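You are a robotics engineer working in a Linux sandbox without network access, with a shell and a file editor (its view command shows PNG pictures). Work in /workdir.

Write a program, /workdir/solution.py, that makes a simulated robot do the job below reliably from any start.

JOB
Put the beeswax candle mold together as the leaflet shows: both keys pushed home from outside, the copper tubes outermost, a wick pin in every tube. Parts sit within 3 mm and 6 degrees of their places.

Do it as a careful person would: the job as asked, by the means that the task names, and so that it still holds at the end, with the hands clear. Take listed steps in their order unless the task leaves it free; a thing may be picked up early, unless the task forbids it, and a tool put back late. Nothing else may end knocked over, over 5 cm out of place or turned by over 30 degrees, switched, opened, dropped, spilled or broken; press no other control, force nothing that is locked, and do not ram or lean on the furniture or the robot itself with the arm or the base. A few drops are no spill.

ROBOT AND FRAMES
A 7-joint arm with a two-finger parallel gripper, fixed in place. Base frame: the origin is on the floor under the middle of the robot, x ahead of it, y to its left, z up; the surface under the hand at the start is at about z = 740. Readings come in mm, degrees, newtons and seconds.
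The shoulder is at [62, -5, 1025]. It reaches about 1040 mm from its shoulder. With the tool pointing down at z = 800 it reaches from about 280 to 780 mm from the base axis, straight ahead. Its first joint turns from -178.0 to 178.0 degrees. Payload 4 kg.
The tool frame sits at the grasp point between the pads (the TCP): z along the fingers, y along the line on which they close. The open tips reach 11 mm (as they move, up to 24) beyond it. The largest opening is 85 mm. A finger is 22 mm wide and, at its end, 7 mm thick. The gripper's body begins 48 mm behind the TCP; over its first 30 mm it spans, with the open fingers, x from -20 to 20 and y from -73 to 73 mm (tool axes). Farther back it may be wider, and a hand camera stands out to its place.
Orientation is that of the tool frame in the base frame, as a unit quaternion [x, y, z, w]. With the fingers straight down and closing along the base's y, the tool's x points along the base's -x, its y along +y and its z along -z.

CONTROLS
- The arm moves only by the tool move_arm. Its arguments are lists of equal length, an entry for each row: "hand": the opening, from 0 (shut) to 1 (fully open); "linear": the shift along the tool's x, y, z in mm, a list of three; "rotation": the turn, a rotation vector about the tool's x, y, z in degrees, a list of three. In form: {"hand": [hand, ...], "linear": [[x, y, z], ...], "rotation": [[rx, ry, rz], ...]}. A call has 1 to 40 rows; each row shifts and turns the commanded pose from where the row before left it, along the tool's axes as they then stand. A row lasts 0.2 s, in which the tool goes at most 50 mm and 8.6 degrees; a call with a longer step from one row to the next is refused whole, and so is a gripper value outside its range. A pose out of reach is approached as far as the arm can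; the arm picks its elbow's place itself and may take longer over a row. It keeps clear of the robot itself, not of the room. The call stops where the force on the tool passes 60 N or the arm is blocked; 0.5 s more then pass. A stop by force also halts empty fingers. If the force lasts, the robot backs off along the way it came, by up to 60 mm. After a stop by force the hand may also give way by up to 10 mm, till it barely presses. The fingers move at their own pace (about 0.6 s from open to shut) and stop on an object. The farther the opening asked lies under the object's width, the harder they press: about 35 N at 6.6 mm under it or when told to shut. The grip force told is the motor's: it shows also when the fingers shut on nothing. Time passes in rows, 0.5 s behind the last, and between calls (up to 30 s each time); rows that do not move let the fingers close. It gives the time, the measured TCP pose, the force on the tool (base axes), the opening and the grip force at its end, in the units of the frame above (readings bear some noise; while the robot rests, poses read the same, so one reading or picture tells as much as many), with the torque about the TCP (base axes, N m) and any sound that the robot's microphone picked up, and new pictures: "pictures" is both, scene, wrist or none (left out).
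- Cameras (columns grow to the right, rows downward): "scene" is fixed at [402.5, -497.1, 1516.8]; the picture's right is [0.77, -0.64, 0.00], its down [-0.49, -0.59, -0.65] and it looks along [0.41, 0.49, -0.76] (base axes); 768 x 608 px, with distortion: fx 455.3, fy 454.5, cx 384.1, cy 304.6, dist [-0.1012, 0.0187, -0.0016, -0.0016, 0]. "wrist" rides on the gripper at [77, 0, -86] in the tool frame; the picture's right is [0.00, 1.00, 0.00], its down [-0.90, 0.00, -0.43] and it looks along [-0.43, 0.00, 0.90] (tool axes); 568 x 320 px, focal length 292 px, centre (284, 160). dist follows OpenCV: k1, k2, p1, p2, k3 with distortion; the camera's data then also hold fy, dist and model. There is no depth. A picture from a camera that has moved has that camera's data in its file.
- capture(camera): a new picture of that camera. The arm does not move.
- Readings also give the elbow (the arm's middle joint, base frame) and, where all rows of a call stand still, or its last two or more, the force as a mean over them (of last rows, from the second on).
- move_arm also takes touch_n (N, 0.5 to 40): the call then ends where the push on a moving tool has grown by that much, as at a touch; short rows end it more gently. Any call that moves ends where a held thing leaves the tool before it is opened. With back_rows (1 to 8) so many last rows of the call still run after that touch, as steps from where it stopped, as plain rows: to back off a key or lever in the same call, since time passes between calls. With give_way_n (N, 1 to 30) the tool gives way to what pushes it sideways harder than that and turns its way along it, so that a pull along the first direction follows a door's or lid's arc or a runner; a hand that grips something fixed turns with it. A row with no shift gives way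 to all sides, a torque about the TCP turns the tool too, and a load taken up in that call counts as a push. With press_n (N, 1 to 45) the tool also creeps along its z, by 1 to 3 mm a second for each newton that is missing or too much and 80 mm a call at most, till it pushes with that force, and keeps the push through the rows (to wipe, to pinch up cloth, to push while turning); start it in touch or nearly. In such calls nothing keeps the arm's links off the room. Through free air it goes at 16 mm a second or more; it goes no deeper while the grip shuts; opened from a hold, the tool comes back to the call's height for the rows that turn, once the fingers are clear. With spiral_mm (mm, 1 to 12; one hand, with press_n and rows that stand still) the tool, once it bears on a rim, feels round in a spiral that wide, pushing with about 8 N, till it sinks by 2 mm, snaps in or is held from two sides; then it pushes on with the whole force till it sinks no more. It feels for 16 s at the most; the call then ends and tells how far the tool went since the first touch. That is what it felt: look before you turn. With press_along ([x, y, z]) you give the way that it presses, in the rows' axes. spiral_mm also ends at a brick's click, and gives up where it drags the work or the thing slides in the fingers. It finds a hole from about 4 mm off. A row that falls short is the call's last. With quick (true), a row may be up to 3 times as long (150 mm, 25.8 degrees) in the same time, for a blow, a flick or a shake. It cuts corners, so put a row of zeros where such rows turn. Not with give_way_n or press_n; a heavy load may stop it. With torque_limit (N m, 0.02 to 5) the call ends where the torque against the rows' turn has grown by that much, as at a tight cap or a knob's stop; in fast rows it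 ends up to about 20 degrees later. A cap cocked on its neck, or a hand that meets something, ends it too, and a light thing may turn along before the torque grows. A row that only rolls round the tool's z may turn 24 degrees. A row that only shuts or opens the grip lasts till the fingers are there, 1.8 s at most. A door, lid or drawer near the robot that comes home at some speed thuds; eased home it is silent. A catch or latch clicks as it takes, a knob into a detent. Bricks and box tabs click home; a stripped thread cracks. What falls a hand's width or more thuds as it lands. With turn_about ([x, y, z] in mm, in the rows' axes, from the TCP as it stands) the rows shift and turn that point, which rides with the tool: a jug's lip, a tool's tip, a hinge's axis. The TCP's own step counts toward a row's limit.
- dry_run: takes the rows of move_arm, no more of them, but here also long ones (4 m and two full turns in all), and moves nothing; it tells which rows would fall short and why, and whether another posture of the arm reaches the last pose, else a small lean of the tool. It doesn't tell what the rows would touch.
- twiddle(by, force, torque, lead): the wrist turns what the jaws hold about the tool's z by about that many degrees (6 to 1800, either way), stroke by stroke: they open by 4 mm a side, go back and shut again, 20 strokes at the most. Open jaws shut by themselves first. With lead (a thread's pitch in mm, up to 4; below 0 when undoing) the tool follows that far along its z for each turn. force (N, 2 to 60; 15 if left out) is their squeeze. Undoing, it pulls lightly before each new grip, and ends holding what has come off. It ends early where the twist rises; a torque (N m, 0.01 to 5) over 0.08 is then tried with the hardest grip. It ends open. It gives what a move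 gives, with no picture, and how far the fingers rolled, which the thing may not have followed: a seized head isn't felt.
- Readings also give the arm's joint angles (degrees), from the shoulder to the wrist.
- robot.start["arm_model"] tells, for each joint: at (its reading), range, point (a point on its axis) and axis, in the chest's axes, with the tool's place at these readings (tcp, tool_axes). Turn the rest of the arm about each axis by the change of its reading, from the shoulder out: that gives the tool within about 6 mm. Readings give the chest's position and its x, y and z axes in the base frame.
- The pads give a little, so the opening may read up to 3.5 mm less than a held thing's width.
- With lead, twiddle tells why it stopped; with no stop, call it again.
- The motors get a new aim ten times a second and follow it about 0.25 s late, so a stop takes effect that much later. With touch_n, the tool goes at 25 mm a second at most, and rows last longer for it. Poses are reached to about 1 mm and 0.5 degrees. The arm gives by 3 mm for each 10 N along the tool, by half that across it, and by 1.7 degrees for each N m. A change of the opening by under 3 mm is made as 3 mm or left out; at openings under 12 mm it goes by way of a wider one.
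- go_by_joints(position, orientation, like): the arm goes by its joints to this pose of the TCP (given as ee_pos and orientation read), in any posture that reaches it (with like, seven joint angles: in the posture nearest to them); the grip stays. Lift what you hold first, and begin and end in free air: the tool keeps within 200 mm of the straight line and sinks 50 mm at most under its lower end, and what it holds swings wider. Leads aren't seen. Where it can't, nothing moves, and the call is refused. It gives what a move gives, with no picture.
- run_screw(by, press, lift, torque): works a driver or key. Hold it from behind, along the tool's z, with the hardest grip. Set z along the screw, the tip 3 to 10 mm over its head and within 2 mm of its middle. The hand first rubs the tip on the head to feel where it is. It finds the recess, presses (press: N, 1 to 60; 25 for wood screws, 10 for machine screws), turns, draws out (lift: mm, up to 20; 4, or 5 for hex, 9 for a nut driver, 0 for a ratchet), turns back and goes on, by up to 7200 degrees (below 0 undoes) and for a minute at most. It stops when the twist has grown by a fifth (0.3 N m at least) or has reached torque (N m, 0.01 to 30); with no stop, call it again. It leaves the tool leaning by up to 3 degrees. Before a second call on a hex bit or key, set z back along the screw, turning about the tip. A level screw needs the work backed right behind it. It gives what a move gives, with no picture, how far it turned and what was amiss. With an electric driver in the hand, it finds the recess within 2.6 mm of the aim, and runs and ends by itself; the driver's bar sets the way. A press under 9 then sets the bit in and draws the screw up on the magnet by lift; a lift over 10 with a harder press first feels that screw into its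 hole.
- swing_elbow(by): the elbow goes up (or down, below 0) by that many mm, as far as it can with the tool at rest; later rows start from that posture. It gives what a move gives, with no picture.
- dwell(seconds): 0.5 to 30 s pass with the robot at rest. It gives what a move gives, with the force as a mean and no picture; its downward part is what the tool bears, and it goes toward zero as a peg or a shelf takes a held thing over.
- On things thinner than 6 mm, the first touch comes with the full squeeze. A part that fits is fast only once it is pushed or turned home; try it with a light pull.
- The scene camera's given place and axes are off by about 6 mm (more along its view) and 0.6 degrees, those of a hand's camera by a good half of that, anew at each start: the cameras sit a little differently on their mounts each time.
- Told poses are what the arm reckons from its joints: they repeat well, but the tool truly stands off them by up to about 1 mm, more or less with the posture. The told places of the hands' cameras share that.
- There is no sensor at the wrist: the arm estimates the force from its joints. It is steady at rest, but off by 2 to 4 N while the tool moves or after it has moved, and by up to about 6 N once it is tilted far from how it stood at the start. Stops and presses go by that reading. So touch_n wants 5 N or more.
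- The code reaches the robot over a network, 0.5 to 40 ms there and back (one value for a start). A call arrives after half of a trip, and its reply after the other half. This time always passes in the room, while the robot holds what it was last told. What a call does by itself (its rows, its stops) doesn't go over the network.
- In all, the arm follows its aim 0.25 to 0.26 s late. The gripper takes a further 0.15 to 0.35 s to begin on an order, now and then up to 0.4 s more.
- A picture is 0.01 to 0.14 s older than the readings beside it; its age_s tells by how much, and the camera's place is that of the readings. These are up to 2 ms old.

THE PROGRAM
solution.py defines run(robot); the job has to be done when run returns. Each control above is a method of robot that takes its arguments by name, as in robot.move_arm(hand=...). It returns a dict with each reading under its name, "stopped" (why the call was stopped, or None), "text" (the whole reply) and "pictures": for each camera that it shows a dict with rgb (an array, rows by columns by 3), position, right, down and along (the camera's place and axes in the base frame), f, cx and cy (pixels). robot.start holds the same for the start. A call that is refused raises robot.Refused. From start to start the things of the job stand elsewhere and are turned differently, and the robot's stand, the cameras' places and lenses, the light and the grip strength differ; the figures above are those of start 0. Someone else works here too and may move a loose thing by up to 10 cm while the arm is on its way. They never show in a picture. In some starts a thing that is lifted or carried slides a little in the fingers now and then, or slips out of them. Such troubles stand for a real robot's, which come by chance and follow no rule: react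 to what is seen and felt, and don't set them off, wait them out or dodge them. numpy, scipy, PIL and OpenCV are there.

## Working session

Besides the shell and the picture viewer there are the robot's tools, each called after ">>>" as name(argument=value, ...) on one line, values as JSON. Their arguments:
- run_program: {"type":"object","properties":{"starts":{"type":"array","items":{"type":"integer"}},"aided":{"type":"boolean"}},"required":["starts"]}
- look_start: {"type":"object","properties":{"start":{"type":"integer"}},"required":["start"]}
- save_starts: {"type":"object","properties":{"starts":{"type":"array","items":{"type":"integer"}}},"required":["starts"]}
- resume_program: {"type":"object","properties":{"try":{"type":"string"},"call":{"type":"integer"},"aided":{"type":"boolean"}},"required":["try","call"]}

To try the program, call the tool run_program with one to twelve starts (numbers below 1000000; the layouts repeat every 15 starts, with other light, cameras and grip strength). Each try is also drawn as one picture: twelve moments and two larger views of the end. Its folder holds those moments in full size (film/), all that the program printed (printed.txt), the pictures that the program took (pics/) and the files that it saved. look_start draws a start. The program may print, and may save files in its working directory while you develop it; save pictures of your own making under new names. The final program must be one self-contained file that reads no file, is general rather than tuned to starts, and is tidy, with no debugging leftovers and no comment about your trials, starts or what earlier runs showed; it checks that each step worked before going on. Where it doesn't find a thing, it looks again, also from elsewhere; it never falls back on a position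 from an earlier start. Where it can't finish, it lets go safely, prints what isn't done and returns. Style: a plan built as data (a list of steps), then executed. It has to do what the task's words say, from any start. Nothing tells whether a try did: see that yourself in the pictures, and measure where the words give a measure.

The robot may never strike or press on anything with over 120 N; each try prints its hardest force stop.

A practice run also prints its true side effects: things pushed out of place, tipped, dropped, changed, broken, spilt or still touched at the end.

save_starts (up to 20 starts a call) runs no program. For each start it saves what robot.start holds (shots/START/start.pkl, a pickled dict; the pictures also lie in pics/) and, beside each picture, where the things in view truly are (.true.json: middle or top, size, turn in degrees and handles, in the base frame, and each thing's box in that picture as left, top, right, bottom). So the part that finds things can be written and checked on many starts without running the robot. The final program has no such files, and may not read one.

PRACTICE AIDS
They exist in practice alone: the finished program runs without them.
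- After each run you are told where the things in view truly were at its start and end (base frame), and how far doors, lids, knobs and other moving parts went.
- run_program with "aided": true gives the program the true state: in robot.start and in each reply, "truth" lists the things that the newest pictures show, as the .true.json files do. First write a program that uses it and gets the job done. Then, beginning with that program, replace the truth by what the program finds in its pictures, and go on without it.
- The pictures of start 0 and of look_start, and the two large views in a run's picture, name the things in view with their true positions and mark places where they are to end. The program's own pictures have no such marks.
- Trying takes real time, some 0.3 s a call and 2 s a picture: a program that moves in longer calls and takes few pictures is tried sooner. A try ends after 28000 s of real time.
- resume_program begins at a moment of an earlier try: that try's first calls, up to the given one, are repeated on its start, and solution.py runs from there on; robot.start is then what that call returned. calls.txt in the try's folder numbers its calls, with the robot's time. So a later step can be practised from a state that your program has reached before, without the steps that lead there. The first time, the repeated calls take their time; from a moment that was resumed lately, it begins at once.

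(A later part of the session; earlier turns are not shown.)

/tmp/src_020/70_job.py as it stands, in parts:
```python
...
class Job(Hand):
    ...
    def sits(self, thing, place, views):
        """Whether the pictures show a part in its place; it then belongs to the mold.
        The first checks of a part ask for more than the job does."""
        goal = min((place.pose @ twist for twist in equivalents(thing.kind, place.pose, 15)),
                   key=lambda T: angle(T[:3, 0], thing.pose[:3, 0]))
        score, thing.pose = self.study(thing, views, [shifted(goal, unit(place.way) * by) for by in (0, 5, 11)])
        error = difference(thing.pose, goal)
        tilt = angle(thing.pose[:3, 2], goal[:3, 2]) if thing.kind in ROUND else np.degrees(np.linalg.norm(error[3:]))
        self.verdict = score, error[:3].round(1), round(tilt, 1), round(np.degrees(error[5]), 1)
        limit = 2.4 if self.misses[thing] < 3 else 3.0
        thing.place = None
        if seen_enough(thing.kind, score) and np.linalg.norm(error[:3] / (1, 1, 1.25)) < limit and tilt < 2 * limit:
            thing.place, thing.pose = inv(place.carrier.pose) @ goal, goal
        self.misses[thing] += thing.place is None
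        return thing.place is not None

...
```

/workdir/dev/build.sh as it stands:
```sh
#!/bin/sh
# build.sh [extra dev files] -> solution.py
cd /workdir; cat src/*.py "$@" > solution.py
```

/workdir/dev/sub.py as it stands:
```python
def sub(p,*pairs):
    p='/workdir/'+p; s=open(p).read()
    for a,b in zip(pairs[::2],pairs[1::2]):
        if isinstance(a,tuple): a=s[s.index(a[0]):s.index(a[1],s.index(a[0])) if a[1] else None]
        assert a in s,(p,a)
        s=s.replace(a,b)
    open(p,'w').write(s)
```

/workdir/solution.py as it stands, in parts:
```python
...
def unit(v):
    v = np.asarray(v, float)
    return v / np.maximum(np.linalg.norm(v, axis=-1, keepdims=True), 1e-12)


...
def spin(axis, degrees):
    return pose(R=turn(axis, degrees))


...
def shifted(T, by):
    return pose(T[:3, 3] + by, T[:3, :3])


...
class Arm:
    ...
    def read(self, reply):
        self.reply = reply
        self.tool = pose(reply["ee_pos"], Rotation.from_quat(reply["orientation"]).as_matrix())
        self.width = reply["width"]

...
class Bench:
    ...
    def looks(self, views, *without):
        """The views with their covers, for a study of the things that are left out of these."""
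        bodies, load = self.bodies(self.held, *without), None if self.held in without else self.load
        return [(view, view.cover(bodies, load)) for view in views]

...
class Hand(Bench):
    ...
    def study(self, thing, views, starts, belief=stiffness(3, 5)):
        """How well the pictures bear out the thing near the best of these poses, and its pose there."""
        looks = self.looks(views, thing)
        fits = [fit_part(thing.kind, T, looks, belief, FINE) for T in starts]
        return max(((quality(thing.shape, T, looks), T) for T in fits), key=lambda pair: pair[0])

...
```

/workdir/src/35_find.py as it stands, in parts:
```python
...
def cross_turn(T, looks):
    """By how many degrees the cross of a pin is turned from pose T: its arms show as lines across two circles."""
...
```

```bash
cd /workdir; cat src/70_job.py
```

```text
# ---------------------------------------------------------------- the job

@dataclass(eq=False)
class Step:
    """A stage of the leaflet, within which the order is free, and the method of Job that does the step. For a part
    also its kind, its pose relative to the base, where it enters (in its own axes) and how early it may be let go."""
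    stage: int
    name: str
    action: str
    kind: str = None
    local: np.ndarray = None
    entry: np.ndarray = None
    early: float = 0.0


PLAN = [
    Step(1, "survey of the table", "explore"),
    Step(2, "sealing strip", "assemble", "strip", pose((0, 0, 12)), 20 * Z, 3),
    *[Step(3, f"end {i + 1}", "assemble", "end", pose((x, 0, 61.5)), 28 * Z, 6) for i, x in enumerate((-END_X, END_X))],
    Step(4, "top", "assemble", "top", pose((0, 0, 93.5)), 50 * Z, 4),
    *[Step(5, f"key {i + 1}", "assemble", "key", spin(Z, a) @ pose((END_X + 5, 0, 110.7)), 32 * X + 1.5 * Z, 8)
      for i, a in enumerate((180, 0))],
    Step(5, "check of the keys", "inspect"),
    *[Step(6, f"tube {i + 1}", "assemble", "copper" if i in (0, 5) else "pewter", pose((x, 0, 60.5)), 104 * Z, 9)
      for i, x in enumerate(TUBE_X)],
    *[Step(7, f"wick pin {i + 1}", "assemble", "pin", pose((x, 0, 82.5)), 97 * Z, 6) for i, x in enumerate(TUBE_X)],
    Step(7, "last check", "inspect"),
]

ROUNDS = 4
ATTEMPTS = 10
KEY_SPAN = (-12.0, 24.0)  # from the tenon's inner face to the back of a key that is home
PARK_STANCES = {"key": STANCES["key"], "end": [turn(Y, 90)], "pewter": [turn(Y, 86.5)], "copper": [turn(Y, 86.5)],
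                "pin": [STANCES["pin"][1]], "strip": [UPRIGHT, turn(X, 40), turn(X, -40)]}
PARK_YAWS = (180, 135, 225, 90, 270, 45, 315, 0)


class Job(Hand):
    """Decides what to do next for a step, until its part is seen to sit in its place."""

    def __init__(self, robot):
        super().__init__(robot)
        self.done, self.misses = {}, Counter()

    def place_of(self, step):
        return Place(self.one("base"), step.local, step.entry, step.early)

    def haunts(self, kind):
        return super().haunts(kind) + [self.place_of(step).pose for step in self.left(PLAN) if step.kind == kind]

    def berth(self, thing, place=None, grain=15, least=CLEAR):
        return Berth(self.planner, thing, place or resting(thing.pose), grain, least)

    def choose(self, kind, place):
        """The handiest of the loose parts of a kind, or None."""
        def loose():
            return [thing for thing in self.things if thing.kind == kind and thing.place is None]

        if not loose() and len(self.missed) < 3:
            self.survey()
        if not loose():
            return None
        things = sorted(loose(), key=lambda thing: (angle(thing.pose[:3, 2], Z) // 10, np.linalg.norm(thing.pose[:2, 3])))
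        near = (thing for thing in things if apart(kind, thing.pose, place.pose) < 25)
        direct = (thing for thing in things if best_grasp(self.berth(thing), self.berth(thing, place)))
        return next(itertools.chain(near, direct, (thing for thing in things if best_grasp(self.berth(thing))), things))

    def stopovers(self, thing):
        """Places where a part can be set down for a new grip: its homes, then free spots on the table."""
        bodies = self.bodies(thing)
        for home in self.homes(thing.kind) if thing.kind != "pin" else []:
            if clearance(thing.shape, home.pose, self.bodies(thing, home.carrier), -FAR)[0] > 3:
                yield home
        for spot in self.planner.free_spots(thing, self.table_top):
            for stance, yaw in itertools.product(PARK_STANCES.get(thing.kind, [UPRIGHT]), PARK_YAWS):
                R = turn(Z, heading(spot) + yaw) @ stance
                T = pose(spot - thing.shape.lowest(pose(R=R)) * Z, R)
                on_table = self.table_top.distance(apply(T, thing.shape.corners)).max() < -15
                if on_table and clearance(thing.shape, T, bodies, -FAR)[0] > 10:
                    yield Place(None, T, 20 * R[2], 2)

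    def plan(self, thing, place, grains=(15, 5), least=CLEAR):
        """A grasp that takes the part to its place, or else to a stopover from which it gets there, or None.
        A pin may also stop over in its own tube, turned askew."""
        askew = [replace(place, local=place.local @ spin(Z, a)) for a in (45, 25, -25) if thing.kind == "pin"]
        onward, fallback = [self.berth(thing, goal) for goal in (place, *askew)], None
        for grain in grains:
            source = self.berth(thing, None, grain, least)
            if not best_grasp(source):
                continue
            direct = best_grasp(source, self.berth(thing, place, grain))
            if direct:
                return direct
            for stopover in itertools.chain(askew, self.stopovers(thing)):
                if apart(thing.kind, stopover.pose, thing.pose) < 20:
                    continue
                first = best_grasp(source, self.berth(thing, stopover, grain))
                there = self.berth(thing, resting(stopover.pose))
                if first and any(best_grasp(there, goal) for goal in onward):
                    return first
                fallback = fallback or first
        return fallback

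    def set_aside(self):
        """Puts the held part down wherever that is safe."""
        stopover = next((place for place in self.stopovers(self.held) if self.dock_at(place)), None)
        try:
            if stopover:
                return self.put(stopover)
        except Trouble:
            self.check_grip()
        spot = self.planner.free_spots(self.held, self.table_top)[0]
        T = self.arm.aim @ self.hold
        shift = (spot - T[:3, 3]) * (1, 1, 0) + max(0, TABLE + TALLEST - self.held.shape.lowest(T)) * Z
        self.go(self.planner.within_reach(shifted(self.arm.aim, shift)))
        drop = TABLE - 5 - self.held.shape.lowest(self.arm.aim @ self.hold)
        self.arm.move(shifted(self.arm.aim, drop * Z), step=6, touch_n=TOUCH)
        self.held.astray = True
        self.release(self.arm.width + 14, self.arm.tool @ self.hold)

    def in_slot(self, thing, place):
        """Whether the part is a key whose shank has entered its tenon."""
        return thing.kind == "key" and thing.shape.distance(apply(inv(thing.pose) @ place.pose, (0, 0, -4.5))) < 0

    def push_home(self, key, place):
        """Drives a key in with one finger behind its head and the other behind the tenon."""
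        span, room = np.ptp(KEY_SPAN), self.arm.kinematics.room
        for lean in (0, 2, 4, 6):
            z = leaning(heading(place.pose[:3, 3]), lean)
            point = apply(place.pose, (np.mean(KEY_SPAN), 0, 3.5 + 0.3 * lean)) - tip_reach(span) * z
            astride = max((pose(point, pointing(z, heading(place.way) + yaw)) for yaw in (90, -90)), key=room)
            if room(shifted(astride, 30 * Z)) > 0:
                break
        self.arm.grip(span + 20)
        view = self.go(shifted(astride, 30 * Z))
        starts = [place.pose @ pose(out * X) for out in range(0, 24, 4)]
        score, T = self.study(key, [view], starts, stiffness((3, 3, 0.3), 2))
        if not seen_enough(key.kind, 1.3 * score):
            raise Trouble("the key is not to be seen in its slot")
        out = max(0, (inv(place.pose) @ T)[0, 3])
        tool = shifted(astride, out / 2 * unit(place.way))
        self.arm.opening = span + out + 17
        self.arm.move(shifted(tool, 30 * Z), settle=2)
        if self.arm.move(tool, step=6, settle=1, touch_n=TOUCH):
            raise Trouble("the fingers met something on their way to the key")
        self.arm.grip(span - 10)
        if abs(self.arm.width - span) > 2:
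            raise Trouble("the key did not go home")
        key.pose = place.pose
        self.arm.grip(span + 20)
        self.back_off()

    def sits(self, thing, place, views):
        """Whether the pictures show a part in its place; it then belongs to the mold.
        The first checks of a part ask for more than the job does."""
        goal = min((place.pose @ twist for twist in equivalents(thing.kind, place.pose, 15)),
                   key=lambda T: angle(T[:3, 0], thing.pose[:3, 0]))
        strict = self.misses[thing] < 3
        starts = [shifted(goal, unit(place.way) * by) for by in (0, 5, 11)]
        if strict and thing.kind == "pin":
            starts += [goal @ spin(Z, sign * a) for a in range(8, 45, 4) for sign in (-1, 1)]
        score, thing.pose = self.study(thing, views, starts)
        error, limit = difference(thing.pose, goal), 2.4 if strict else 3.0
        tilt = angle(thing.pose[:3, 2], goal[:3, 2]) if thing.kind in TUBES else np.degrees(np.linalg.norm(error[3:]))
        thing.place = None
        if seen_enough(thing.kind, score) and np.linalg.norm(error[:3] / (1, 1, 1.25)) < limit and tilt < 2 * limit:
            thing.place, thing.pose = inv(place.carrier.pose) @ goal, goal
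        self.misses[thing] += thing.place is None
        return thing.place is not None

    def seated(self, thing, place):
        """Looks at a part that is about at its place, having pushed it home if it is a key."""
        if self.in_slot(thing, place):
            self.push_home(thing, place)
        if apart(thing.kind, thing.pose, place.pose) > 5:
            return False
        views = self.close_looks(thing)
        self.check_mold(views)
        return self.sits(thing, place, views)

    def advance(self, thing, place):
        """Takes a part to its place, or else to where it is easier to take. False if there is no way to."""
        grasp = self.plan(thing, place)
        push = None if grasp else best_push(self.planner, thing, self.table_top)
        if push:
            self.shove(thing, *push)
            return True
        grasp = grasp or self.plan(thing, place, (5,), GRAZING)
        if grasp:
            self.pick(thing, grasp)
            self.deliver(place, grasp.place)
        return bool(grasp)

    def deliver(self, *places):
        place = next((place for place in places if self.dock_at(place)), None)
        if place:
            self.put(place)
        else:
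            self.set_aside()

    def assemble(self, step):
        """Brings a part to its place. After a trouble it tries the place once more, and then a new grip."""
        place, thing, troubles = self.place_of(step), None, 0
        self.missed.clear()
        if self.held:
            self.set_aside()
        for _ in range(ATTEMPTS):
            try:
                if self.held and troubles % 2:
                    self.deliver(place)
                elif self.held:
                    self.set_aside()
                else:
                    if troubles == 4:
                        troubles += 1
                        self.survey()
                    thing = thing if thing in self.things else self.choose(step.kind, place)
                    if not thing:
                        print(f"{step.name}: no {step.kind} is in sight")
                        break
                    self.locate(thing)
                    if not self.in_slot(thing, place) and not self.advance(thing, place):
                        print(f"{step.name}: the {step.kind} cannot be grasped where it is")
                        break
                if self.seated(thing, place):
                    self.done[step] = thing
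                    break
            except Trouble as trouble:
                print(f"{step.name}: {trouble}")
                troubles += 1
                self.recover()

    def recover(self):
        try:
            self.check_grip()
        except Trouble as trouble:
            print(trouble)
        if not self.held:
            self.arm.grip(max(self.arm.opening, self.arm.width + 10))
        self.back_off()

    def explore(self, step):
        self.survey()
        self.done[step] = None

    def inspect(self, check):
        """Looks the mold over, and reopens the steps whose keys or pins are not seen in place even from close by.
        A pin in its place vouches for the tube under it."""
        earlier = PLAN[:PLAN.index(check)]
        if self.left(earlier):
            return
        views = self.look_round(self.one("top"), 260)
        self.check_mold(views)
        for step in earlier:
            if step.kind in ("key", "pin"):
                thing, place = self.done[step], self.place_of(step)
                if not (self.sits(thing, place, views) or self.sits(thing, place, self.close_looks(thing))):
                    print(f"{step.name}: not in its place any more")
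                    del self.done[step]
        if not self.left(earlier):
            self.done[check] = None

    def left(self, steps):
        return [step for step in steps if step not in self.done]

    def execute(self, plan):
        """Works through the stages, going over the open steps a few times; stops at a stage that stays unfinished."""
        for stage in sorted({step.stage for step in plan}):
            due = [step for step in plan if step.stage <= stage]
            for step in ROUNDS * due:
                try:
                    if step not in self.done:
                        getattr(self, step.action)(step)
                except (Trouble, ValueError) as trouble:
                    print(f"{step.name}: {trouble}")
            if self.left(due):
                return

    def withdraw(self):
        """Lets go of whatever is held and lifts the hand clear."""
        try:
            if self.held:
                self.set_aside()
            self.rise()
        except Trouble as trouble:
            print(trouble)


def run(robot):
    job = Job(robot)
    job.execute(PLAN)
    job.withdraw()
    left = [step.name for step in job.left(PLAN)]
    print("Not done: " + ", ".join(left) if left else "The mold is assembled.")
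```

```bash
cd /workdir; cat src/65_hand.py; cat src/60_sight.py
```

```text
# ---------------------------------------------------------------- taking and setting down

TOUCH = 8.0
FINE = (6, 4, 3, 2, 1.5, 1.5)
SEEN = {"pin": 0.3}
RETRY_OFFSETS = [(0, 0), (0, 0), (1.2, 0), (-1.2, 0), (0, 1.2), (0, -1.2)]  # across and along the pads' closing line
ROUND_OFFSETS = [(0, 0), (0, 0), (3, 0), (-3, 0), (6, 0), (-6, 0), (0, 2.5), (0, -2.5)]


def seen_enough(kind, score):
    return score > SEEN.get(kind, 0.45)


def column(centre, radius):
    return Solid(lathe((radius, 0), (radius, 2000)) + centre * (1, 1, 0))


class Hand(Bench):
    """Finds single parts again, takes them and sets them down."""

    def study(self, thing, views, starts, belief=stiffness(3, 5)):
        """How well the pictures bear out the thing near the best of these poses, and its pose there."""
        looks = self.looks(views, thing)
        fits = [fit_part(thing.kind, T, looks, belief, FINE) for T in starts]
        return max(((quality(thing.shape, T, looks), T) for T in fits), key=lambda pair: pair[0])

    def close_looks(self, thing, count=2, further=0, like=None):
        marks, distance = apply(thing.pose, thing.shape.skin[0][:40]), max(190, 1.8 * thing.shape.radius) + further
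        views, without = [], self.mold if thing.kind == "base" else [thing]
        for _ in range(count):
            views.append(self.look(marks, distance, without, like, views))
        return views

    def sighted(self, thing, views, radius, floors):
        """Whether the pictures show a loose part within a radius of where it was; notes its pose if so."""
        score, T = self.study(thing, views, [thing.pose])
        if score < 0.7 or apart(thing.kind, T, thing.pose) > 4:
            area = column(thing.pose[:3, 3], radius)
            hints = [T] + [U for U in self.haunts(thing.kind) if area.distance(U[:3, 3]) < 0]
            starts = [U for anywhere in (False, True)
                      for _, U in self.find(thing.kind, views, area, floors, 1, [thing], hints, anywhere)]
            score, T = self.study(thing, views, [T, *starts])
        if seen_enough(thing.kind, score):
            thing.pose = shifted(T, max(0, TABLE - thing.shape.lowest(T)) * Z)
        return seen_enough(thing.kind, score)

    def locate(self, thing):
        """Looks at a loose part from close by; if it has gone from there, looks round for it."""
        def close_by():
            return self.sighted(thing, self.close_looks(thing), 20, [thing.shape.lowest(thing.pose)])

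        if not thing.astray and close_by():
            return
        carriers = [other for other in filter(None, map(self.one, CARRIERS)) if over(other, thing) and not thing.astray]
        thing.astray, views = False, self.close_looks(thing, 3, 170)
        if any(self.study(carrier, views, [carrier.pose], LEVEL)[0] < 0.45 for carrier in carriers):
            self.survey()
            raise Trouble(f"the {carriers[0].kind} was not where it had been")
        if not (self.sighted(thing, views, 170, FLOORS) and close_by()):
            self.things.remove(thing)
            self.missed.append(thing)
            raise Trouble(f"the {thing.kind} is not where it was")

    def check_mold(self, views):
        """Corrects the mold's place from these pictures; if it has gone from there, looks round for it."""
        base = self.one("base")
        before = base.pose
        if self.fit_mold(views) > 0.4:
            return
        self.move_mold(before)
        if self.seek_mold(self.close_looks(base, 3, 130), column(before[:3, 3], 170)):
            self.fit_mold(self.close_looks(base))
        raise Trouble("the mold was not where it had been")

    def pick(self, thing, grasp):
        thing.pose = thing.pose @ grasp.take.twist
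        tool = thing.pose @ inv(grasp.hold)
        self.arm.grip(grasp.take.opening)
        view = self.go(shifted(tool, APPROACH * backward(tool)))
        score, T = self.study(thing, [view], [thing.pose], stiffness((0.5, 0.5, 0.15), 0.5))
        if not seen_enough(thing.kind, 1.6 * score) or apart(thing.kind, T, thing.pose) > 4:
            raise Trouble(f"the {thing.kind} has moved")
        thing.pose, tool = T, T @ inv(grasp.hold)
        blocked = self.arm.move(tool, step=6, settle=1, touch_n=TOUCH)
        if not blocked:
            self.arm.grip(grasp.pinch.width - 10)
        if blocked or abs(self.arm.width - grasp.pinch.width + 1) > 4:
            thing.fumbles += (tool,)
            raise Trouble(f"the fingers did not {'get to' if blocked else 'close on'} the {thing.kind}")
        self.held, self.pinch = thing, grasp.pinch
        self.hold = shifted(grasp.hold, (inv(self.arm.tool) @ tool)[:3, 3] * (1, 0, 1))
        self.lift()

    def lift(self):
        """Lifts the held part clear of what is round it; one at the table's edge is first brought over the table."""
        bodies = self.bodies(self.held)
        way = self.planner.way_inland(shifted(self.arm.aim, 12 * Z), self.arm.width, bodies, self.load, self.table_top)
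        rises = np.array([shifted(way[-1], by * Z) for by in range(8, 110, 10)])
        free = clearance(self.held.shape, rises @ self.hold, bodies, TABLE) > 12
        lifted = self.planner.within_reach(rises[np.argmax(free) if free.any() else -1])
        self.arm.move(*way, lifted, step=12, settle=2, picture=True)
        self.check_hold(self.picture())

    def shove(self, thing, tool, shift):
        """Pushes a part along with the shut fingers."""
        way, slack = unit(shift), clearance(finger_shape(0), tool, [thing.body], -FAR)[0]
        self.arm.grip(0)
        self.go(shifted(tool, APPROACH * Z))
        if self.arm.move(tool, step=5, touch_n=TOUCH):
            tool = shifted(self.arm.tool, 2 * Z)
        self.arm.move(tool, shifted(tool, shift + slack * way), step=5, settle=1, touch_n=TOUCH)
        thing.pose = shifted(thing.pose, way * max(0, (self.arm.tool - tool)[:3, 3] @ way - slack))
        self.arm.move(tool, shifted(tool, APPROACH * Z), step=12, picture=True)
        self.picture()

    def check_hold(self, view):
        """Measures how the part sits in the fingers; a slip is believed only where it fits clearly better.
        A pin's pitch is left alone, for its rod mirrors the things round it."""
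        thing, pitches = self.held, self.held.kind != "pin"
        self.check_grip()
        pivot = view.tool @ pose(apply(self.hold, self.pinch.centre))
        member = (thing.shape, inv(pivot) @ view.tool @ self.hold, self.looks([view], thing))
        starts = [(pivot, (0.4, 0.15, 0.15), 0.8) if pitches else (pivot, (0.05, 0.15, 0.15), 0.01)]
        if pitches:
            slips = np.array([shifted(pivot, -by * backward(view.tool)) @ spin(Y, a)
                              for by in range(0, 16, 3) for a in range(-40, 41, 4)])
            likely = slips[np.argsort(-likeness(thing.shape, slips @ member[1], member[2]))[:3]]
            starts += [(T, (1, 0.3, 1), 3) for T in (pivot, *likely)]
        fits = [fit(T, [member], stiffness(shift, (0.2, pitch, 0.2), view.tool[:3, :3]), FINE)
                for T, shift, pitch in starts]
        moves = np.array([difference(T, pivot) for T in fits]) * (1, 1, 1, 20, 20, 20)
        fits = [T @ member[1] for T in fits]
        scores = [quality(thing.shape, T, member[2]) - min(0.14, 0.03 * np.linalg.norm(move))
                  for T, move in zip(fits, moves)]
        thing.pose = fits[np.argmax(scores)]
        self.hold = inv(view.tool) @ thing.pose

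    def check_rod(self):
        """Measures the held pin's pitch from where its rod is seen to end against the bare table."""
        spot = self.planner.free_spots(self.held, self.table_top)[0]
        shift = spot + 40 * Z - apply(self.arm.aim @ self.hold, ROD_TIP)
        view = self.go(self.planner.within_reach(shifted(self.arm.aim, shift)))
        pivot = pose(apply(self.hold, KNOB))
        holds = [pivot @ spin(Y, a) @ inv(pivot) @ self.hold for a in sorted(np.arange(-45, 45, 0.5), key=abs)]
        knob, *tips = view.project(apply(view.tool, [pivot[:3, 3]] + [apply(hold, ROD_TIP) for hold in holds]))[0]
        way = 1 if tips[0][1] > knob[1] + 30 else -1
        end = view.ridge_end(knob + (0, 38 * way), way)
        self.hold = holds[np.argmin(np.abs(np.clip(np.round(tips)[:, 1], 0, view.size[1] - 1) - end))]

    def check_grip(self):
        if self.held and self.arm.width < self.pinch.width - 6:
            thing, self.held = self.held, None
            thing.pose, thing.astray = pose((*(self.arm.tool @ self.hold)[:2, 3], TABLE + 20)), True
            raise Trouble(f"the {thing.kind} slipped out of the fingers")

    def dock_at(self, place):
        return Berth(self.planner, self.held, place, 5, 0.2).dock(inv(self.hold), self.pinch.width)

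    def put(self, place):
        """Sets the held part in its place under a force guard, trying again a little aside if it meets a rim."""
        dock, in_mold = self.dock_at(place), place.carrier is self.one("base")

        def goal(share):
            short = unit(place.way) * dock.early
            return shifted(place.pose @ dock.twist @ inv(self.hold), short + share * (place.way - short))

        fresh = in_mold and self.held.shape.radius > 90
        if fresh:
            self.check_mold(self.close_looks(place.carrier, 1, like=goal(1)))
        elif place.carrier and not in_mold:
            place.carrier.pose = self.study(place.carrier, self.close_looks(place.carrier), [place.carrier.pose], LEVEL)[1]
        view = self.go(goal(1))
        for across, along in ROUND_OFFSETS if self.held.kind in ROUND else RETRY_OFFSETS:
            for _ in range(3):
                self.check_hold(view)
                if not self.check_carrier(place.carrier, view) and not fresh:
                    self.check_mold(self.close_looks(place.carrier))
                    fresh = True
                error = difference(goal(1), self.arm.tool)
                if np.linalg.norm(error[:3]) + 100 * np.linalg.norm(error[3:]) < 3:
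                    break
                dock = self.dock_at(place)
                if not dock:
                    raise Trouble(f"the {self.held.kind} has turned in the fingers")
                view = self.go(goal(1))
            inward = -unit(place.way)
            sideways = unit(np.cross(self.arm.aim[:3, 1], inward))
            aside = across * sideways + along * np.cross(inward, sideways)
            self.arm.move(shifted(goal(0.8), aside), shifted(goal(0), aside + inward), step=6, settle=1, touch_n=TOUCH)
            self.check_grip()
            short = (goal(0) - self.arm.tool)[:3, 3] @ inward
            if short + dock.early < place.early + (2.5 if place.carrier else 8):
                return self.release(dock.opening, place.pose @ dock.twist)
            self.arm.move(shifted(self.arm.aim, -inward * (np.linalg.norm(place.way) - dock.early - short)),
                          step=10, settle=2, picture=True)
            view = self.picture()
            if self.held.kind == "pin":
                self.check_rod()
                view = self.view
        raise Trouble(f"the {self.held.kind} does not go in")

    def check_carrier(self, carrier, view):
        """Corrects the place of the mold or the rack from the picture taken just above it.
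        False if the picture shows too little of the mold for that."""
        belief = stiffness((0.5, 0.5, 0.1), (0.05, 0.05, 0.2))
        if carrier is self.one("base"):
            before = carrier.pose
            if self.fit_mold([view], (4, 3, 2, 1.5, 1.5), belief=belief) < 0.3:
                self.move_mold(before)
                return False
        elif carrier:
            carrier.pose = self.study(carrier, [view], [carrier.pose], belief)[1]
        return True

    def release(self, opening, T):
        self.held.pose, self.held = T, None
        self.arm.grip(opening)
        self.back_off()

    def back_off(self):
        self.arm.move(shifted(self.arm.aim, APPROACH * backward(self.arm.aim)), step=12, picture=True)
        self.picture()


# ---------------------------------------------------------------- looking

HIGH = 1080.0
SURVEY = [(480, 540, 21), (490, 290, 18), (505, 40, 15), (495, -230, 17),
          (600, -330, 40), (610, -60, 38), (600, 200, 39), (570, 450, 40)]  # x, y and outward lean of the tool
WIDE = 2 * (12, 10, 8, 8, 6, 6, 4, 4, 3, 3, 2, 2, 1.5, 1.5)


def over(support, thing):
    """Whether a thing is above the footprint of a flat support."""
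    return support is not None and support.shape.distance(apply(inv(support.pose), thing.pose[:3, 3]) * (1, 1, 0) + Z) < 0


class Bench:
    """The robot at its table: what it knows of the things there, and how it moves and looks among them."""

    def __init__(self, robot):
        self.arm = Arm(robot)
        self.things, self.mount = [], [np.eye(4)]
        self.missed = []  # things that a close look did not find; searches pass their places over
        self.planner = Planner(self.arm.kinematics, self.things, TABLE)
        self.bodies = self.planner.bodies
        self.held = self.hold = self.view = self.table_top = None
        self.swings, self.calibrated = itertools.cycle((0, 7, -7)), False

    def one(self, kind):
        return next((thing for thing in self.things if thing.kind == kind), None)

    def homes(self, kind):
        """The places that the rack or the tray has for parts of a kind."""
        carrier, poses, height = HOMES.get(kind, (None, [], 0))
        return [Place(self.one(carrier), local, height * Z, height / 4) for local in poses if self.one(carrier)]

    def haunts(self, kind):
        """Poses at which parts of a kind are likely to be."""
        return [home.pose for home in self.homes(kind)]

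    @property
    def load(self):
        return self.held and (self.held.shape, self.hold)

    def picture(self):
        reply = self.arm.reply
        if "wrist" not in (reply.get("pictures") or {}):
            self.arm.follow([], settle=1, picture=True)
        self.view = View(self.arm.reply["pictures"]["wrist"], self.arm.tool, self.arm.width, self.mount)
        return self.view

    def go(self, T):
        """Takes the hand to a pose by a clear way and returns the picture from there."""
        for _ in range(2):
            self.straighten()
            way_points = self.planner.route(self.arm.aim, T, self.arm.width, self.bodies(self.held), self.load)
            stop = self.arm.move(*way_points, step=30 if self.held else 40, settle=2, picture=True)
            if not stop:
                return self.picture()
            if not self.arm.wound:
                break
        raise Trouble(f"the arm stopped on its way: {stop}")

    def rise(self):
        """Lifts the hand high above everything on the table."""
        self.arm.move(self.planner.within_reach(shifted(self.arm.aim, max(0, HIGH - self.arm.aim[2, 3]) * Z)))

    def straighten(self):
        """Brings the arm back into its usual posture."""
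        if not self.arm.wound:
            self.arm.raise_elbow()
        if self.arm.wound:
            self.rise()
            self.arm.unwind(pose((*500 * unit(self.arm.aim[:2, 3]), HIGH), pointing(-Z, heading(self.arm.aim[:3, 3]))))

    def look(self, points, distance, without=(), like=None, seen_from=(), side=None):
        return self.go(self.planner.viewpoint(
            points, distance, self.arm.aim if like is None else like, self.view, self.bodies(self.held),
            self.bodies(self.held, *without), self.load, [view.camera[:3, 3] for view in seen_from], side))

    def look_round(self, thing, distance):
        """Pictures of a level thing and the ground round it, from four sides."""
        points = apply(thing.pose, thing.shape.skin[0][:60] * (1.3, 1.3, 1))
        return [self.look(points, distance, self.things, side=thing.pose[:3, :3] @ turn(Z, a) @ turn(Y, 30) @ Z)
                for a in (0, 90, 180, 270)]

    def overview(self):
        """Pictures of the whole table from high above, from other places than the last time."""
        swing = spin(Z, next(self.swings))
        poses = [swing @ pose((x, y, HIGH), pointing(leaning(y / 20, lean), y / 20)) for x, y, lean in SURVEY]
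        self.rise()
        self.arm.unwind(poses[0])
        views = []
        for T in poses:
            self.arm.move(T, settle=2, picture=True)
            views.append(self.picture())
        return views

    def looks(self, views, *without):
        """The views with their covers, for a study of the things that are left out of these."""
        bodies, load = self.bodies(self.held, *without), None if self.held in without else self.load
        return [(view, view.cover(bodies, load)) for view in views]

    def find(self, kind, views, area, floors, count, without=(), hints=(), anywhere=False):
        """Searches the pictures for things of a kind: anywhere, or only where no other part shows."""
        others = [thing for thing in self.things if thing is not self.held and thing not in without]
        scenery = [thing.body for thing in others if thing.kind in SCENERY]
        parts = [thing.body for thing in others if kind in STANCES and thing.kind not in CARRIERS and not anywhere]
        looks = [(view, cover * view.clear_of(scenery, 8) * view.clear_of(parts, 2))
                 for view, cover in self.looks(views, *without)]
        others += [thing for thing in self.missed if thing.kind == kind]
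        return search(kind, looks, [thing.body for thing in others], area, floors, count, hints)

    def take_stock(self, kinds, views):
        """Lists the things of these kinds afresh, except for the mold and what lies within it."""
        known = list(self.things)
        self.things[:] = self.mold + [thing for thing in known if thing not in self.mold and not thing.astray
                                      and over(self.one("base"), thing)]
        for kind in kinds:
            missing = INVENTORY[kind] - sum(thing.kind == kind for thing in self.things)
            hints = [thing.pose for thing in known if thing.kind == kind] + self.haunts(kind)
            if missing > 0:
                found = self.find(kind, views, self.table_top, [TABLE + 4 * (kind in STANCES)], missing, hints=hints)
                self.things += [Thing(kind, T) for _, T in found]

    def calibrate(self, views):
        """Finds the bare base and, by it, the camera's true place on the hand. Returns the closer looks it took."""
        self.things[:], self.mount[0] = [Thing("base", np.eye(4))], np.eye(4)
        if self.seek_mold(views, self.table_top, self.mount):
            self.take_stock(["leaflet"], views)
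            closer = self.look_round(self.one("base"), 300)
            if self.fit_mold(views + closer, WIDE, self.mount) > 0.65:
                self.calibrated = True
                return closer
        raise Trouble("the base is not to be seen")

    def survey(self):
        """Looks the whole table over."""
        views = self.overview()
        self.table_top = table_top([(view, view.cover([])) for view in views], TABLE)
        self.planner.table = TABLE + TALLEST
        try:
            if self.calibrated:
                self.take_stock(["leaflet"], views)
                self.seek_mold(views, self.table_top)
                views += self.look_round(self.one("base"), 300)
                self.fit_mold(views)
            else:
                views += self.calibrate(views)
            self.take_stock(LARGE, views)
            for thing in filter(None, map(self.one, CARRIERS)):
                views += self.look_round(thing, 350)
        finally:
            self.planner.table = TABLE
        self.take_stock(INVENTORY, views)

    @property
    def mold(self):
        return [thing for thing in self.things if thing.kind == "base" or thing.place is not None]

    def move_mold(self, T):
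        level = flat(*T[:2, 3], TABLE + 12, heading(T[:3, 0]))
        for thing in self.mold:
            thing.pose = level if thing.place is None else level @ thing.place

    def fit_mold(self, views, reaches=(8, 6, 4, 3, 2, 1.5, 1.5), mount=None, belief=LEVEL):
        """Corrects the mold's place from its wooden parts and tells how well the pictures bear it out."""
        base = self.one("base")
        self.move_mold(base.pose)
        frame = [thing for thing in self.mold if thing.kind in ("base", "end", "top")]
        members = [(thing.shape, inv(base.pose) @ thing.pose, self.looks(views, thing)) for thing in frame]
        T = fit(base.pose, members, belief, reaches, mount)
        self.move_mold(T)
        witnesses = frame + [thing for thing in self.mold if thing.kind == "pewter"]
        return max(quality(*thing.body, self.looks(views, thing)) for thing in witnesses)

    def seek_mold(self, views, area, mount=None):
        """Searches an area for the mold and puts it where the pictures bear it out best; False if they nowhere do.
        With `mount`, the camera's place on the hand is measured afresh for each place that is tried."""
        before = self.one("base").pose
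        trials = [(0.5, before, self.mount[0])]
        for T in [before] + [T for _, T in self.find("base", views, area, [TABLE], 3, self.mold)]:
            self.move_mold(min((T @ twist for twist in HALF_TURN), key=lambda U: angle(U[:3, 0], before[:3, 0])))
            trials.append((self.fit_mold(views, WIDE, mount), self.one("base").pose, self.mount[0]))
            self.mount[0] = trials[0][2]
        score, T, self.mount[0] = max(trials, key=lambda trial: trial[0])
        self.move_mold(T)
        return score > 0.5
```

```bash
cd /workdir; cp solution.py dev/solution_run024.py; python - <<'E'
exec(open('dev/sub.py').read())
sub('src/70_job.py',
'''        starts = [shifted(goal, unit(place.way) * by) for by in (0, 5, 11)]
        if strict and thing.kind == "pin":
            starts += [goal @ spin(Z, sign * a) for a in range(8, 45, 4) for sign in (-1, 1)]
        score, thing.pose = self.study(thing, views, starts)
''',
'''        score, thing.pose = self.study(thing, views, [shifted(goal, unit(place.way) * by) for by in (0, 5, 11)])
        if strict and thing.kind == "pin":
            thing.pose = thing.pose @ spin(Z, cross_turn(thing.pose, self.looks(views, thing)))
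''',
'error[:3] / (1, 1, 1.25)', 'error[:3] / (1, 1, 1.5)')
E
sh dev/build.sh; python -m pyflakes solution.py; python -c "import solution"; awk 'length>124' solution.py; diff dev/solution_run024.py solution.py; cat dev/t34.py
```

```text
307,308c307,309
< LOOKALIKES = {"strip": [pose((x, 0, 0)) for x in (-32, 32)], "top": [pose((x, 0, 0)) for x in (-32, 32)],
<               "pewter": [spin(Y, 173)], "copper": [spin(Y, 173)], "key": [spin(X, a) for a in (90, 180, 270)],
---
> HOLE_SHIFTS = [pose((32 * holes, 0, 0)) for holes in (-3, -2, -1, 1, 2, 3)]
> LOOKALIKES = {"strip": HOLE_SHIFTS, "top": HOLE_SHIFTS, "pewter": [spin(Y, 173)], "copper": [spin(Y, 173)],
>               "key": [spin(X, a) for a in (90, 180, 270)],
316c317
<            "rubber": ((-0.06, 0.45), (0.1, 0.9), (-2.7, -1.35)), "white": ((-0.4, -0.06), (0.17, 0.7), (-0.8, 0.5)),
---
>            "rubber": ((-0.13, 0.55), (0.05, 1.1), (-3.2, -1.35)), "white": ((-0.4, -0.06), (0.17, 0.7), (-0.8, 0.5)),
382a384,388
> def ridge_height(left, middle, right):
>     """How much a colour stands out as a line between the colours on its two sides."""
>     return np.linalg.norm(middle - (left + right) / 2, axis=-1) - np.linalg.norm(left - right, axis=-1) / 2
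> 
> 
528,529c534
<         left, middle, right = band[:, :-12], band[:, 6:-6], band[:, 12:]
<         ridge = np.linalg.norm(middle - (left + right) / 2, axis=2) - np.linalg.norm(left - right, axis=2) / 2
---
>         ridge = ridge_height(band[:, :-12], band[:, 6:-6], band[:, 12:])
639a645,658
> def cross_turn(T, looks):
>     """By how many degrees the cross of a pin is turned from pose T: its arms show as lines across two circles."""
>     lines, knob = np.zeros(180), SHAPES["pin"].solids[0]
>     for (view, cover), radius in itertools.product(looks, (9.5, 11.5)):
>         circle = ring(radius, 32.5, sides=len(lines))
>         seen, pixels, _ = view.seen(apply(T, circle), cover)
>         seen &= ~knob.hides(circle, apply(inv(T), view.camera[:3, 3]))
>         middle = cv2.remap(view.lab, np.float32(pixels[None]), None, cv2.INTER_LINEAR)[0]
>         ridge = ridge_height(np.roll(middle, 7, 0), middle, np.roll(middle, -7, 0))
>         lines += np.clip(ridge, 0, 15) * np.roll(seen, 7) * seen * np.roll(seen, -7)
>     folded = sum(np.roll(lines, by) for by in range(-2, 3)).reshape(4, -1).sum(0)
>     return (2 * np.argmax(folded) + 45) % 90 - 45
> 
> 
1851c1870
<         starts = [shifted(goal, unit(place.way) * by) for by in (0, 5, 11)]
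---
>         score, thing.pose = self.study(thing, views, [shifted(goal, unit(place.way) * by) for by in (0, 5, 11)])
1853,1854c1872
<             starts += [goal @ spin(Z, sign * a) for a in range(8, 45, 4) for sign in (-1, 1)]
<         score, thing.pose = self.study(thing, views, starts)
---
>             thing.pose = thing.pose @ spin(Z, cross_turn(thing.pose, self.looks(views, thing)))
1858c1876
<         if seen_enough(thing.kind, score) and np.linalg.norm(error[:3] / (1, 1, 1.25)) < limit and tilt < 2 * limit:
---
>         if seen_enough(thing.kind, score) and np.linalg.norm(error[:3] / (1, 1, 1.5)) < limit and tilt < 2 * limit:
exec(open('/workdir/dev/lib.py').read())
for run in sys.argv[1:]:
    f=sorted(glob.glob(f'{run}/s*_wickpin6.pkl'))
    if not f: continue
    B=state(f[0]); pins=sorted([t for t in B.things if t.kind=='pin' and t.place is not None],key=lambda t:t.place[0,3])
    st=[s for s in PLAN if s.name=='wick pin 6'][0]; p=Thing('pin',B.place_of(st).pose,st.local); B.things[:]=[t for t in B.things if t.kind!='pin' or t.place is not None]+[p]; pins.append(p)
    V=[picview(f,B.mount,35) for f in sorted(glob.glob(f'{run}/pics/*_wrist.png'))[-160:]]
    out=[]
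    for k,p in enumerate(pins):
        c=apply(p.pose,p.shape.skin[0][:40]).mean(0)
        vs=[v for v in V if abs(np.linalg.norm(v.camera[:3,3]-c)-190)<6 and np.linalg.norm(v.project(c[None])[0][0]-(284,119))<8][-2:]
        if not vs: out.append('-'); continue
        keep=list(B.things); B.things[:]=[t for t in keep if t not in pins[k+1:]]
        B.fit_mold(vs); T=B.study(p,vs,[p.pose])[1]
        out.append(round(cross_turn(T,B.looks(vs,p))+np.degrees(difference(T,p.pose)[5])))
        B.things[:]=keep
    c=B.one('top').pose[:3,3]
    vs=[v for v in V if abs(np.linalg.norm(v.camera[:3,3]-c)-260)<12][-4:]; B.fit_mold(vs); far=[]
    for p in pins:
        T=B.study(p,vs,[p.pose])[1]; far.append(round(cross_turn(T,B.looks(vs,p))+np.degrees(difference(T,p.pose)[5])))
    print(run[5:],out,len(vs),far,flush=True)
python3.13: No module named pyflakes
```

>>> run_program(starts=[1005,1006,1008,1009,1011])

```text
start 1005: the program ran to its end; ended at 1642 s after 481 calls; force stops 0; side effects: none; picture: runs/025_start1005/film.png
truly, at the start (base frame, mm): mold base middle [589.0, 135.0, 752.0], turned -40.0 degrees; sealing strip middle [625.0, 427.0, 758.0], turned 0.0 degrees; mold end middle [580.0, 363.0, 816.0], turned -90.0 degrees; locking key middle [599.0, 303.0, 750.0], turned -122.0 degrees; mold end middle [680.0, 363.0, 816.0], turned -90.0 degrees; locking key middle [496.0, 417.0, 758.0], turned -77.0 degrees; mold top middle [571.0, 545.0, 759.0], turned -164.0 degrees; copper tube middle [506.0, -198.0, 802.0], turned -87.0 degrees; wick pin middle [648.0, -121.0, 803.0], turned -87.0 degrees; pewter tube middle [472.0, -28.0, 751.0], turned 114.0 degrees; wick pin middle [652.0, -191.0, 803.0], turned -87.0 degrees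; pewter tube middle [510.0, -268.0, 802.0], turned -87.0 degrees; wick pin middle [656.0, -261.0, 803.0], turned -87.0 degrees; pewter tube middle [571.0, -194.0, 802.0], turned -87.0 degrees; wick pin middle [712.0, -117.0, 803.0], turned -87.0 degrees; pewter tube middle [575.0, -264.0, 802.0], turned -87.0 degrees
truly, at the end (base frame, mm): mold base middle [589.0, 135.0, 752.0], turned -40.0 degrees; mold end middle [499.0, 211.0, 814.0], turned -40.0 degrees; locking key middle [684.0, 56.0, 863.0], turned -40.0 degrees; mold end middle [679.0, 59.0, 814.0], turned -40.0 degrees; locking key middle [495.0, 214.0, 863.0], turned 141.0 degrees; mold top middle [590.0, 135.0, 846.0], turned 140.0 degrees; copper tube middle [528.0, 187.0, 813.0], turned -65.0 degrees; wick pin middle [528.0, 186.0, 834.0], turned -130.0 degrees; pewter tube middle [626.0, 103.0, 813.0], turned 173.0 degrees; wick pin middle [554.0, 166.0, 834.0], turned -130.0 degrees; pewter tube middle [553.0, 166.0, 813.0], turned -77.0 degrees; wick pin middle [578.0, 145.0, 834.0], turned -133.0 degrees; pewter tube middle [578.0, 145.0, 813.0], turned -76.0 degrees; wick pin middle [601.0, 124.0, 834.0], turned -131.0 degrees; pewter tube middle [602.0, 125.0, 813.0], turned -81.0 degrees; wick pin middle [489.0, 86.0, 795.0], turned -8.0 degrees
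sealing strip: no clear way for the hand
tube 5: the pewter slipped out of the fingers
tube 5: the pewter is not where it was
wick pin 5: the arm stopped on its way: stopped in row 11: the held thing left the tool; the commanded pose is now the measured one
the pin slipped out of the fingers
wick pin 5: the pin is not where it was
wick pin 6: no pin is in sight
wick pin 6: no pin is in sight
wick pin 6: no pin is in sight
wick pin 6: no pin is in sight
Not done: wick pin 6, last check

start 1006: the program ran to its end; ended at 1050 s after 353 calls; force stops 0; side effects: none; picture: runs/025_start1006/film.png
truly, at the start (base frame, mm): mold base middle [605.0, 202.0, 752.0], turned 17.0 degrees; sealing strip middle [625.0, 527.0, 758.0], turned 0.0 degrees; mold end middle [580.0, 463.0, 816.0], turned -90.0 degrees; locking key middle [503.0, 414.0, 750.0], turned 7.0 degrees; mold end middle [680.0, 463.0, 816.0], turned -90.0 degrees; locking key middle [570.0, 401.0, 750.0], turned -142.0 degrees; mold top middle [551.0, 619.0, 764.0], turned -14.0 degrees; copper tube middle [547.0, -93.0, 802.0], turned 115.0 degrees; wick pin middle [625.0, -27.0, 803.0], turned -90.0 degrees; pewter tube middle [465.0, 59.0, 751.0], turned -106.0 degrees; wick pin middle [625.0, -97.0, 803.0], turned -90.0 degrees; pewter tube middle [480.0, -165.0, 802.0], turned -90.0 degrees; wick pin middle [625.0, -167.0, 803.0], turned -90.0 degrees; pewter tube middle [759.0, -185.0, 751.0], turned -43.0 degrees; wick pin middle [690.0, -27.0, 803.0], turned -90.0 degrees; pewter tube middle [545.0, -165.0, 802.0], turned -90.0 degrees
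truly, at the end (base frame, mm): mold base middle [606.0, 203.0, 752.0], turned 17.0 degrees; sealing strip middle [606.0, 204.0, 764.0], turned -163.0 degrees; mold end middle [493.0, 170.0, 814.0], turned 17.0 degrees; locking key middle [486.0, 168.0, 863.0], turned -163.0 degrees; mold end middle [719.0, 237.0, 814.0], turned 17.0 degrees; locking key middle [725.0, 239.0, 863.0], turned 16.0 degrees; mold top middle [606.0, 203.0, 846.0], turned 16.0 degrees; copper tube middle [530.0, 181.0, 813.0], turned 144.0 degrees; wick pin middle [530.0, 181.0, 834.0], turned -75.0 degrees; pewter tube middle [651.0, 217.0, 813.0], turned 172.0 degrees; wick pin middle [561.0, 190.0, 834.0], turned -74.0 degrees; pewter tube middle [560.0, 190.0, 813.0], turned -51.0 degrees; wick pin middle [591.0, 199.0, 834.0], turned -74.0 degrees; pewter tube middle [622.0, 209.0, 813.0], turned 79.0 degrees; wick pin middle [621.0, 208.0, 834.0], turned -75.0 degrees; pewter tube middle [591.0, 199.0, 813.0], turned -52.0 degrees
key 1: the key has moved
The mold is assembled.

start 1008: the program ran to its end; ended at 1023 s after 350 calls; force stops 0; side effects: none; picture: runs/025_start1008/film.png
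truly, at the start (base frame, mm): mold base middle [585.0, 217.0, 752.0], turned -14.0 degrees; sealing strip middle [575.0, 477.0, 758.0], turned 0.0 degrees; mold end middle [530.0, 413.0, 816.0], turned -90.0 degrees; locking key middle [382.0, 465.0, 758.0], turned -127.0 degrees; mold end middle [630.0, 413.0, 816.0], turned -90.0 degrees; locking key middle [471.0, 337.0, 750.0], turned 64.0 degrees; mold top middle [558.0, 635.0, 747.0], turned -2.0 degrees; copper tube middle [430.0, -126.0, 802.0], turned -94.0 degrees; wick pin middle [581.0, -68.0, 803.0], turned -94.0 degrees; pewter tube middle [618.0, -3.0, 751.0], turned -105.0 degrees; wick pin middle [576.0, -138.0, 803.0], turned -94.0 degrees; pewter tube middle [425.0, -196.0, 802.0], turned -94.0 degrees; wick pin middle [571.0, -208.0, 803.0], turned -94.0 degrees; pewter tube middle [495.0, -131.0, 802.0], turned -94.0 degrees; wick pin middle [645.0, -73.0, 803.0], turned -94.0 degrees; pewter tube middle [490.0, -200.0, 802.0], turned -94.0 degrees
truly, at the end (base frame, mm): mold base middle [586.0, 217.0, 752.0], turned -14.0 degrees; sealing strip middle [586.0, 218.0, 764.0], turned -14.0 degrees; mold end middle [471.0, 246.0, 814.0], turned -14.0 degrees; locking key middle [706.0, 188.0, 863.0], turned -14.0 degrees; mold end middle [701.0, 189.0, 814.0], turned -14.0 degrees; locking key middle [465.0, 247.0, 863.0], turned 169.0 degrees; mold top middle [586.0, 217.0, 846.0], turned -14.0 degrees; copper tube middle [509.0, 236.0, 813.0], turned -54.0 degrees; wick pin middle [509.0, 236.0, 834.0], turned -105.0 degrees; pewter tube middle [633.0, 206.0, 813.0], turned 161.0 degrees; wick pin middle [540.0, 228.0, 834.0], turned -104.0 degrees; pewter tube middle [541.0, 229.0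, 813.0], turned -46.0 degrees; wick pin middle [571.0, 221.0, 834.0], turned -104.0 degrees; pewter tube middle [571.0, 221.0, 813.0], turned -66.0 degrees; wick pin middle [602.0, 213.0, 834.0], turned -104.0 degrees; pewter tube middle [602.0, 214.0, 813.0], turned -58.0 degrees
tube 1: the copper slipped out of the fingers
The mold is assembled.

start 1009: the program ran to its end; ended at 1070 s after 369 calls; force stops 0; side effects: none; picture: runs/025_start1009/film.png
truly, at the start (base frame, mm): mold base middle [486.0, 223.0, 752.0], turned 151.0 degrees; sealing strip middle [525.0, 527.0, 758.0], turned 0.0 degrees; mold end middle [480.0, 463.0, 816.0], turned -90.0 degrees; locking key middle [353.0, 517.0, 758.0], turned -10.0 degrees; mold end middle [580.0, 463.0, 816.0], turned -90.0 degrees; locking key middle [374.0, 427.0, 758.0], turned -28.0 degrees; mold top middle [447.0, 655.0, 759.0], turned 18.0 degrees; copper tube middle [378.0, -77.0, 802.0], turned -88.0 degrees; wick pin middle [522.0, -4.0, 803.0], turned -88.0 degrees; pewter tube middle [512.0, -226.0, 751.0], turned -85.0 degrees; wick pin middle [524.0, -74.0, 803.0], turned -88.0 degrees; pewter tube middle [381.0, -147.0, 802.0], turned -88.0 degrees; wick pin middle [526.0, -144.0, 803.0], turned -88.0 degrees; pewter tube middle [443.0, -75.0, 802.0], turned -88.0 degrees; wick pin middle [587.0, -2.0, 803.0], turned -88.0 degrees; pewter tube middle [446.0, -145.0, 802.0], turned -88.0 degrees
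truly, at the end (base frame, mm): mold base middle [487.0, 223.0, 752.0], turned 151.0 degrees; sealing strip middle [487.0, 223.0, 764.0], turned -29.0 degrees; mold end middle [383.0, 280.0, 814.0], turned -29.0 degrees; locking key middle [378.0, 282.0, 863.0], turned 151.0 degrees; mold end middle [591.0, 167.0, 814.0], turned -29.0 degrees; locking key middle [595.0, 164.0, 863.0], turned -29.0 degrees; mold top middle [487.0, 223.0, 846.0], turned 152.0 degrees; copper tube middle [417.0, 261.0, 813.0], turned -72.0 degrees; wick pin middle [416.0, 261.0, 834.0], turned -117.0 degrees; pewter tube middle [530.0, 200.0, 813.0], turned 128.0 degrees; wick pin middle [445.0, 246.0, 834.0], turned -119.0 degrees; pewter tube middle [445.0, 246.0, 813.0], turned -64.0 degrees; wick pin middle [473.0, 231.0, 834.0], turned -118.0 degrees; pewter tube middle [473.0, 231.0, 813.0], turned -81.0 degrees; wick pin middle [501.0, 215.0, 834.0], turned -119.0 degrees; pewter tube middle [501.0, 215.0, 813.0], turned -61.0 degrees
top: the top slipped out of the fingers
tube 5: the arm stopped on its way: stopped in row 4: the held thing left the tool; the commanded pose is now the measured one
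the pewter slipped out of the fingers
tube 6: the copper slipped out of the fingers
wick pin 1: not in its place any more
The mold is assembled.

start 1011: the program ran to its end; ended at 1049 s after 354 calls; force stops 0; side effects: none; picture: runs/025_start1011/film.png
truly, at the start (base frame, mm): mold base middle [544.0, 81.0, 752.0], turned 1.0 degrees; sealing strip middle [578.0, 367.0, 758.0], turned -5.0 degrees; mold end middle [528.0, 307.0, 816.0], turned -95.0 degrees; locking key middle [469.0, 251.0, 750.0], turned -176.0 degrees; mold end middle [628.0, 299.0, 816.0], turned -95.0 degrees; locking key middle [398.0, 341.0, 758.0], turned -16.0 degrees; mold top middle [545.0, 445.0, 764.0], turned -5.0 degrees; copper tube middle [446.0, -240.0, 802.0], turned -87.0 degrees; wick pin middle [588.0, -163.0, 803.0], turned -87.0 degrees; pewter tube middle [582.0, -386.0, 751.0], turned -122.0 degrees; wick pin middle [592.0, -233.0, 803.0], turned -87.0 degrees; pewter tube middle [450.0, -310.0, 802.0], turned -87.0 degrees; wick pin middle [596.0, -303.0, 803.0], turned -87.0 degrees; pewter tube middle [545.0, -217.0, 802.0], turned -92.0 degrees; wick pin middle [653.0, -160.0, 803.0], turned -87.0 degrees; pewter tube middle [515.0, -306.0, 802.0], turned -87.0 degrees
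truly, at the end (base frame, mm): mold base middle [545.0, 81.0, 752.0], turned 1.0 degrees; sealing strip middle [545.0, 80.0, 764.0], turned 2.0 degrees; mold end middle [427.0, 78.0, 814.0], turned 1.0 degrees; locking key middle [669.0, 84.0, 863.0], turned 2.0 degrees; mold end middle [663.0, 84.0, 814.0], turned 1.0 degrees; locking key middle [422.0, 77.0, 863.0], turned -178.0 degrees; mold top middle [546.0, 80.0, 846.0], turned 1.0 degrees; copper tube middle [465.0, 78.0, 813.0], turned -32.0 degrees; wick pin middle [466.0, 78.0, 834.0], turned -89.0 degrees; pewter tube middle [593.0, 82.0, 813.0], turned 135.0 degrees; wick pin middle [498.0, 80.0, 834.0], turned -89.0 degrees; pewter tube middle [498.0, 79.0, 813.0], turned -31.0 degrees; wick pin middle [528.0, 80.0, 834.0], turned -87.0 degrees; pewter tube middle [529.0, 79.0, 813.0], turned -59.0 degrees; wick pin middle [562.0, 80.0, 834.0], turned -89.0 degrees; pewter tube middle [562.0, 81.0, 813.0], turned -48.0 degrees
The mold is assembled.
```

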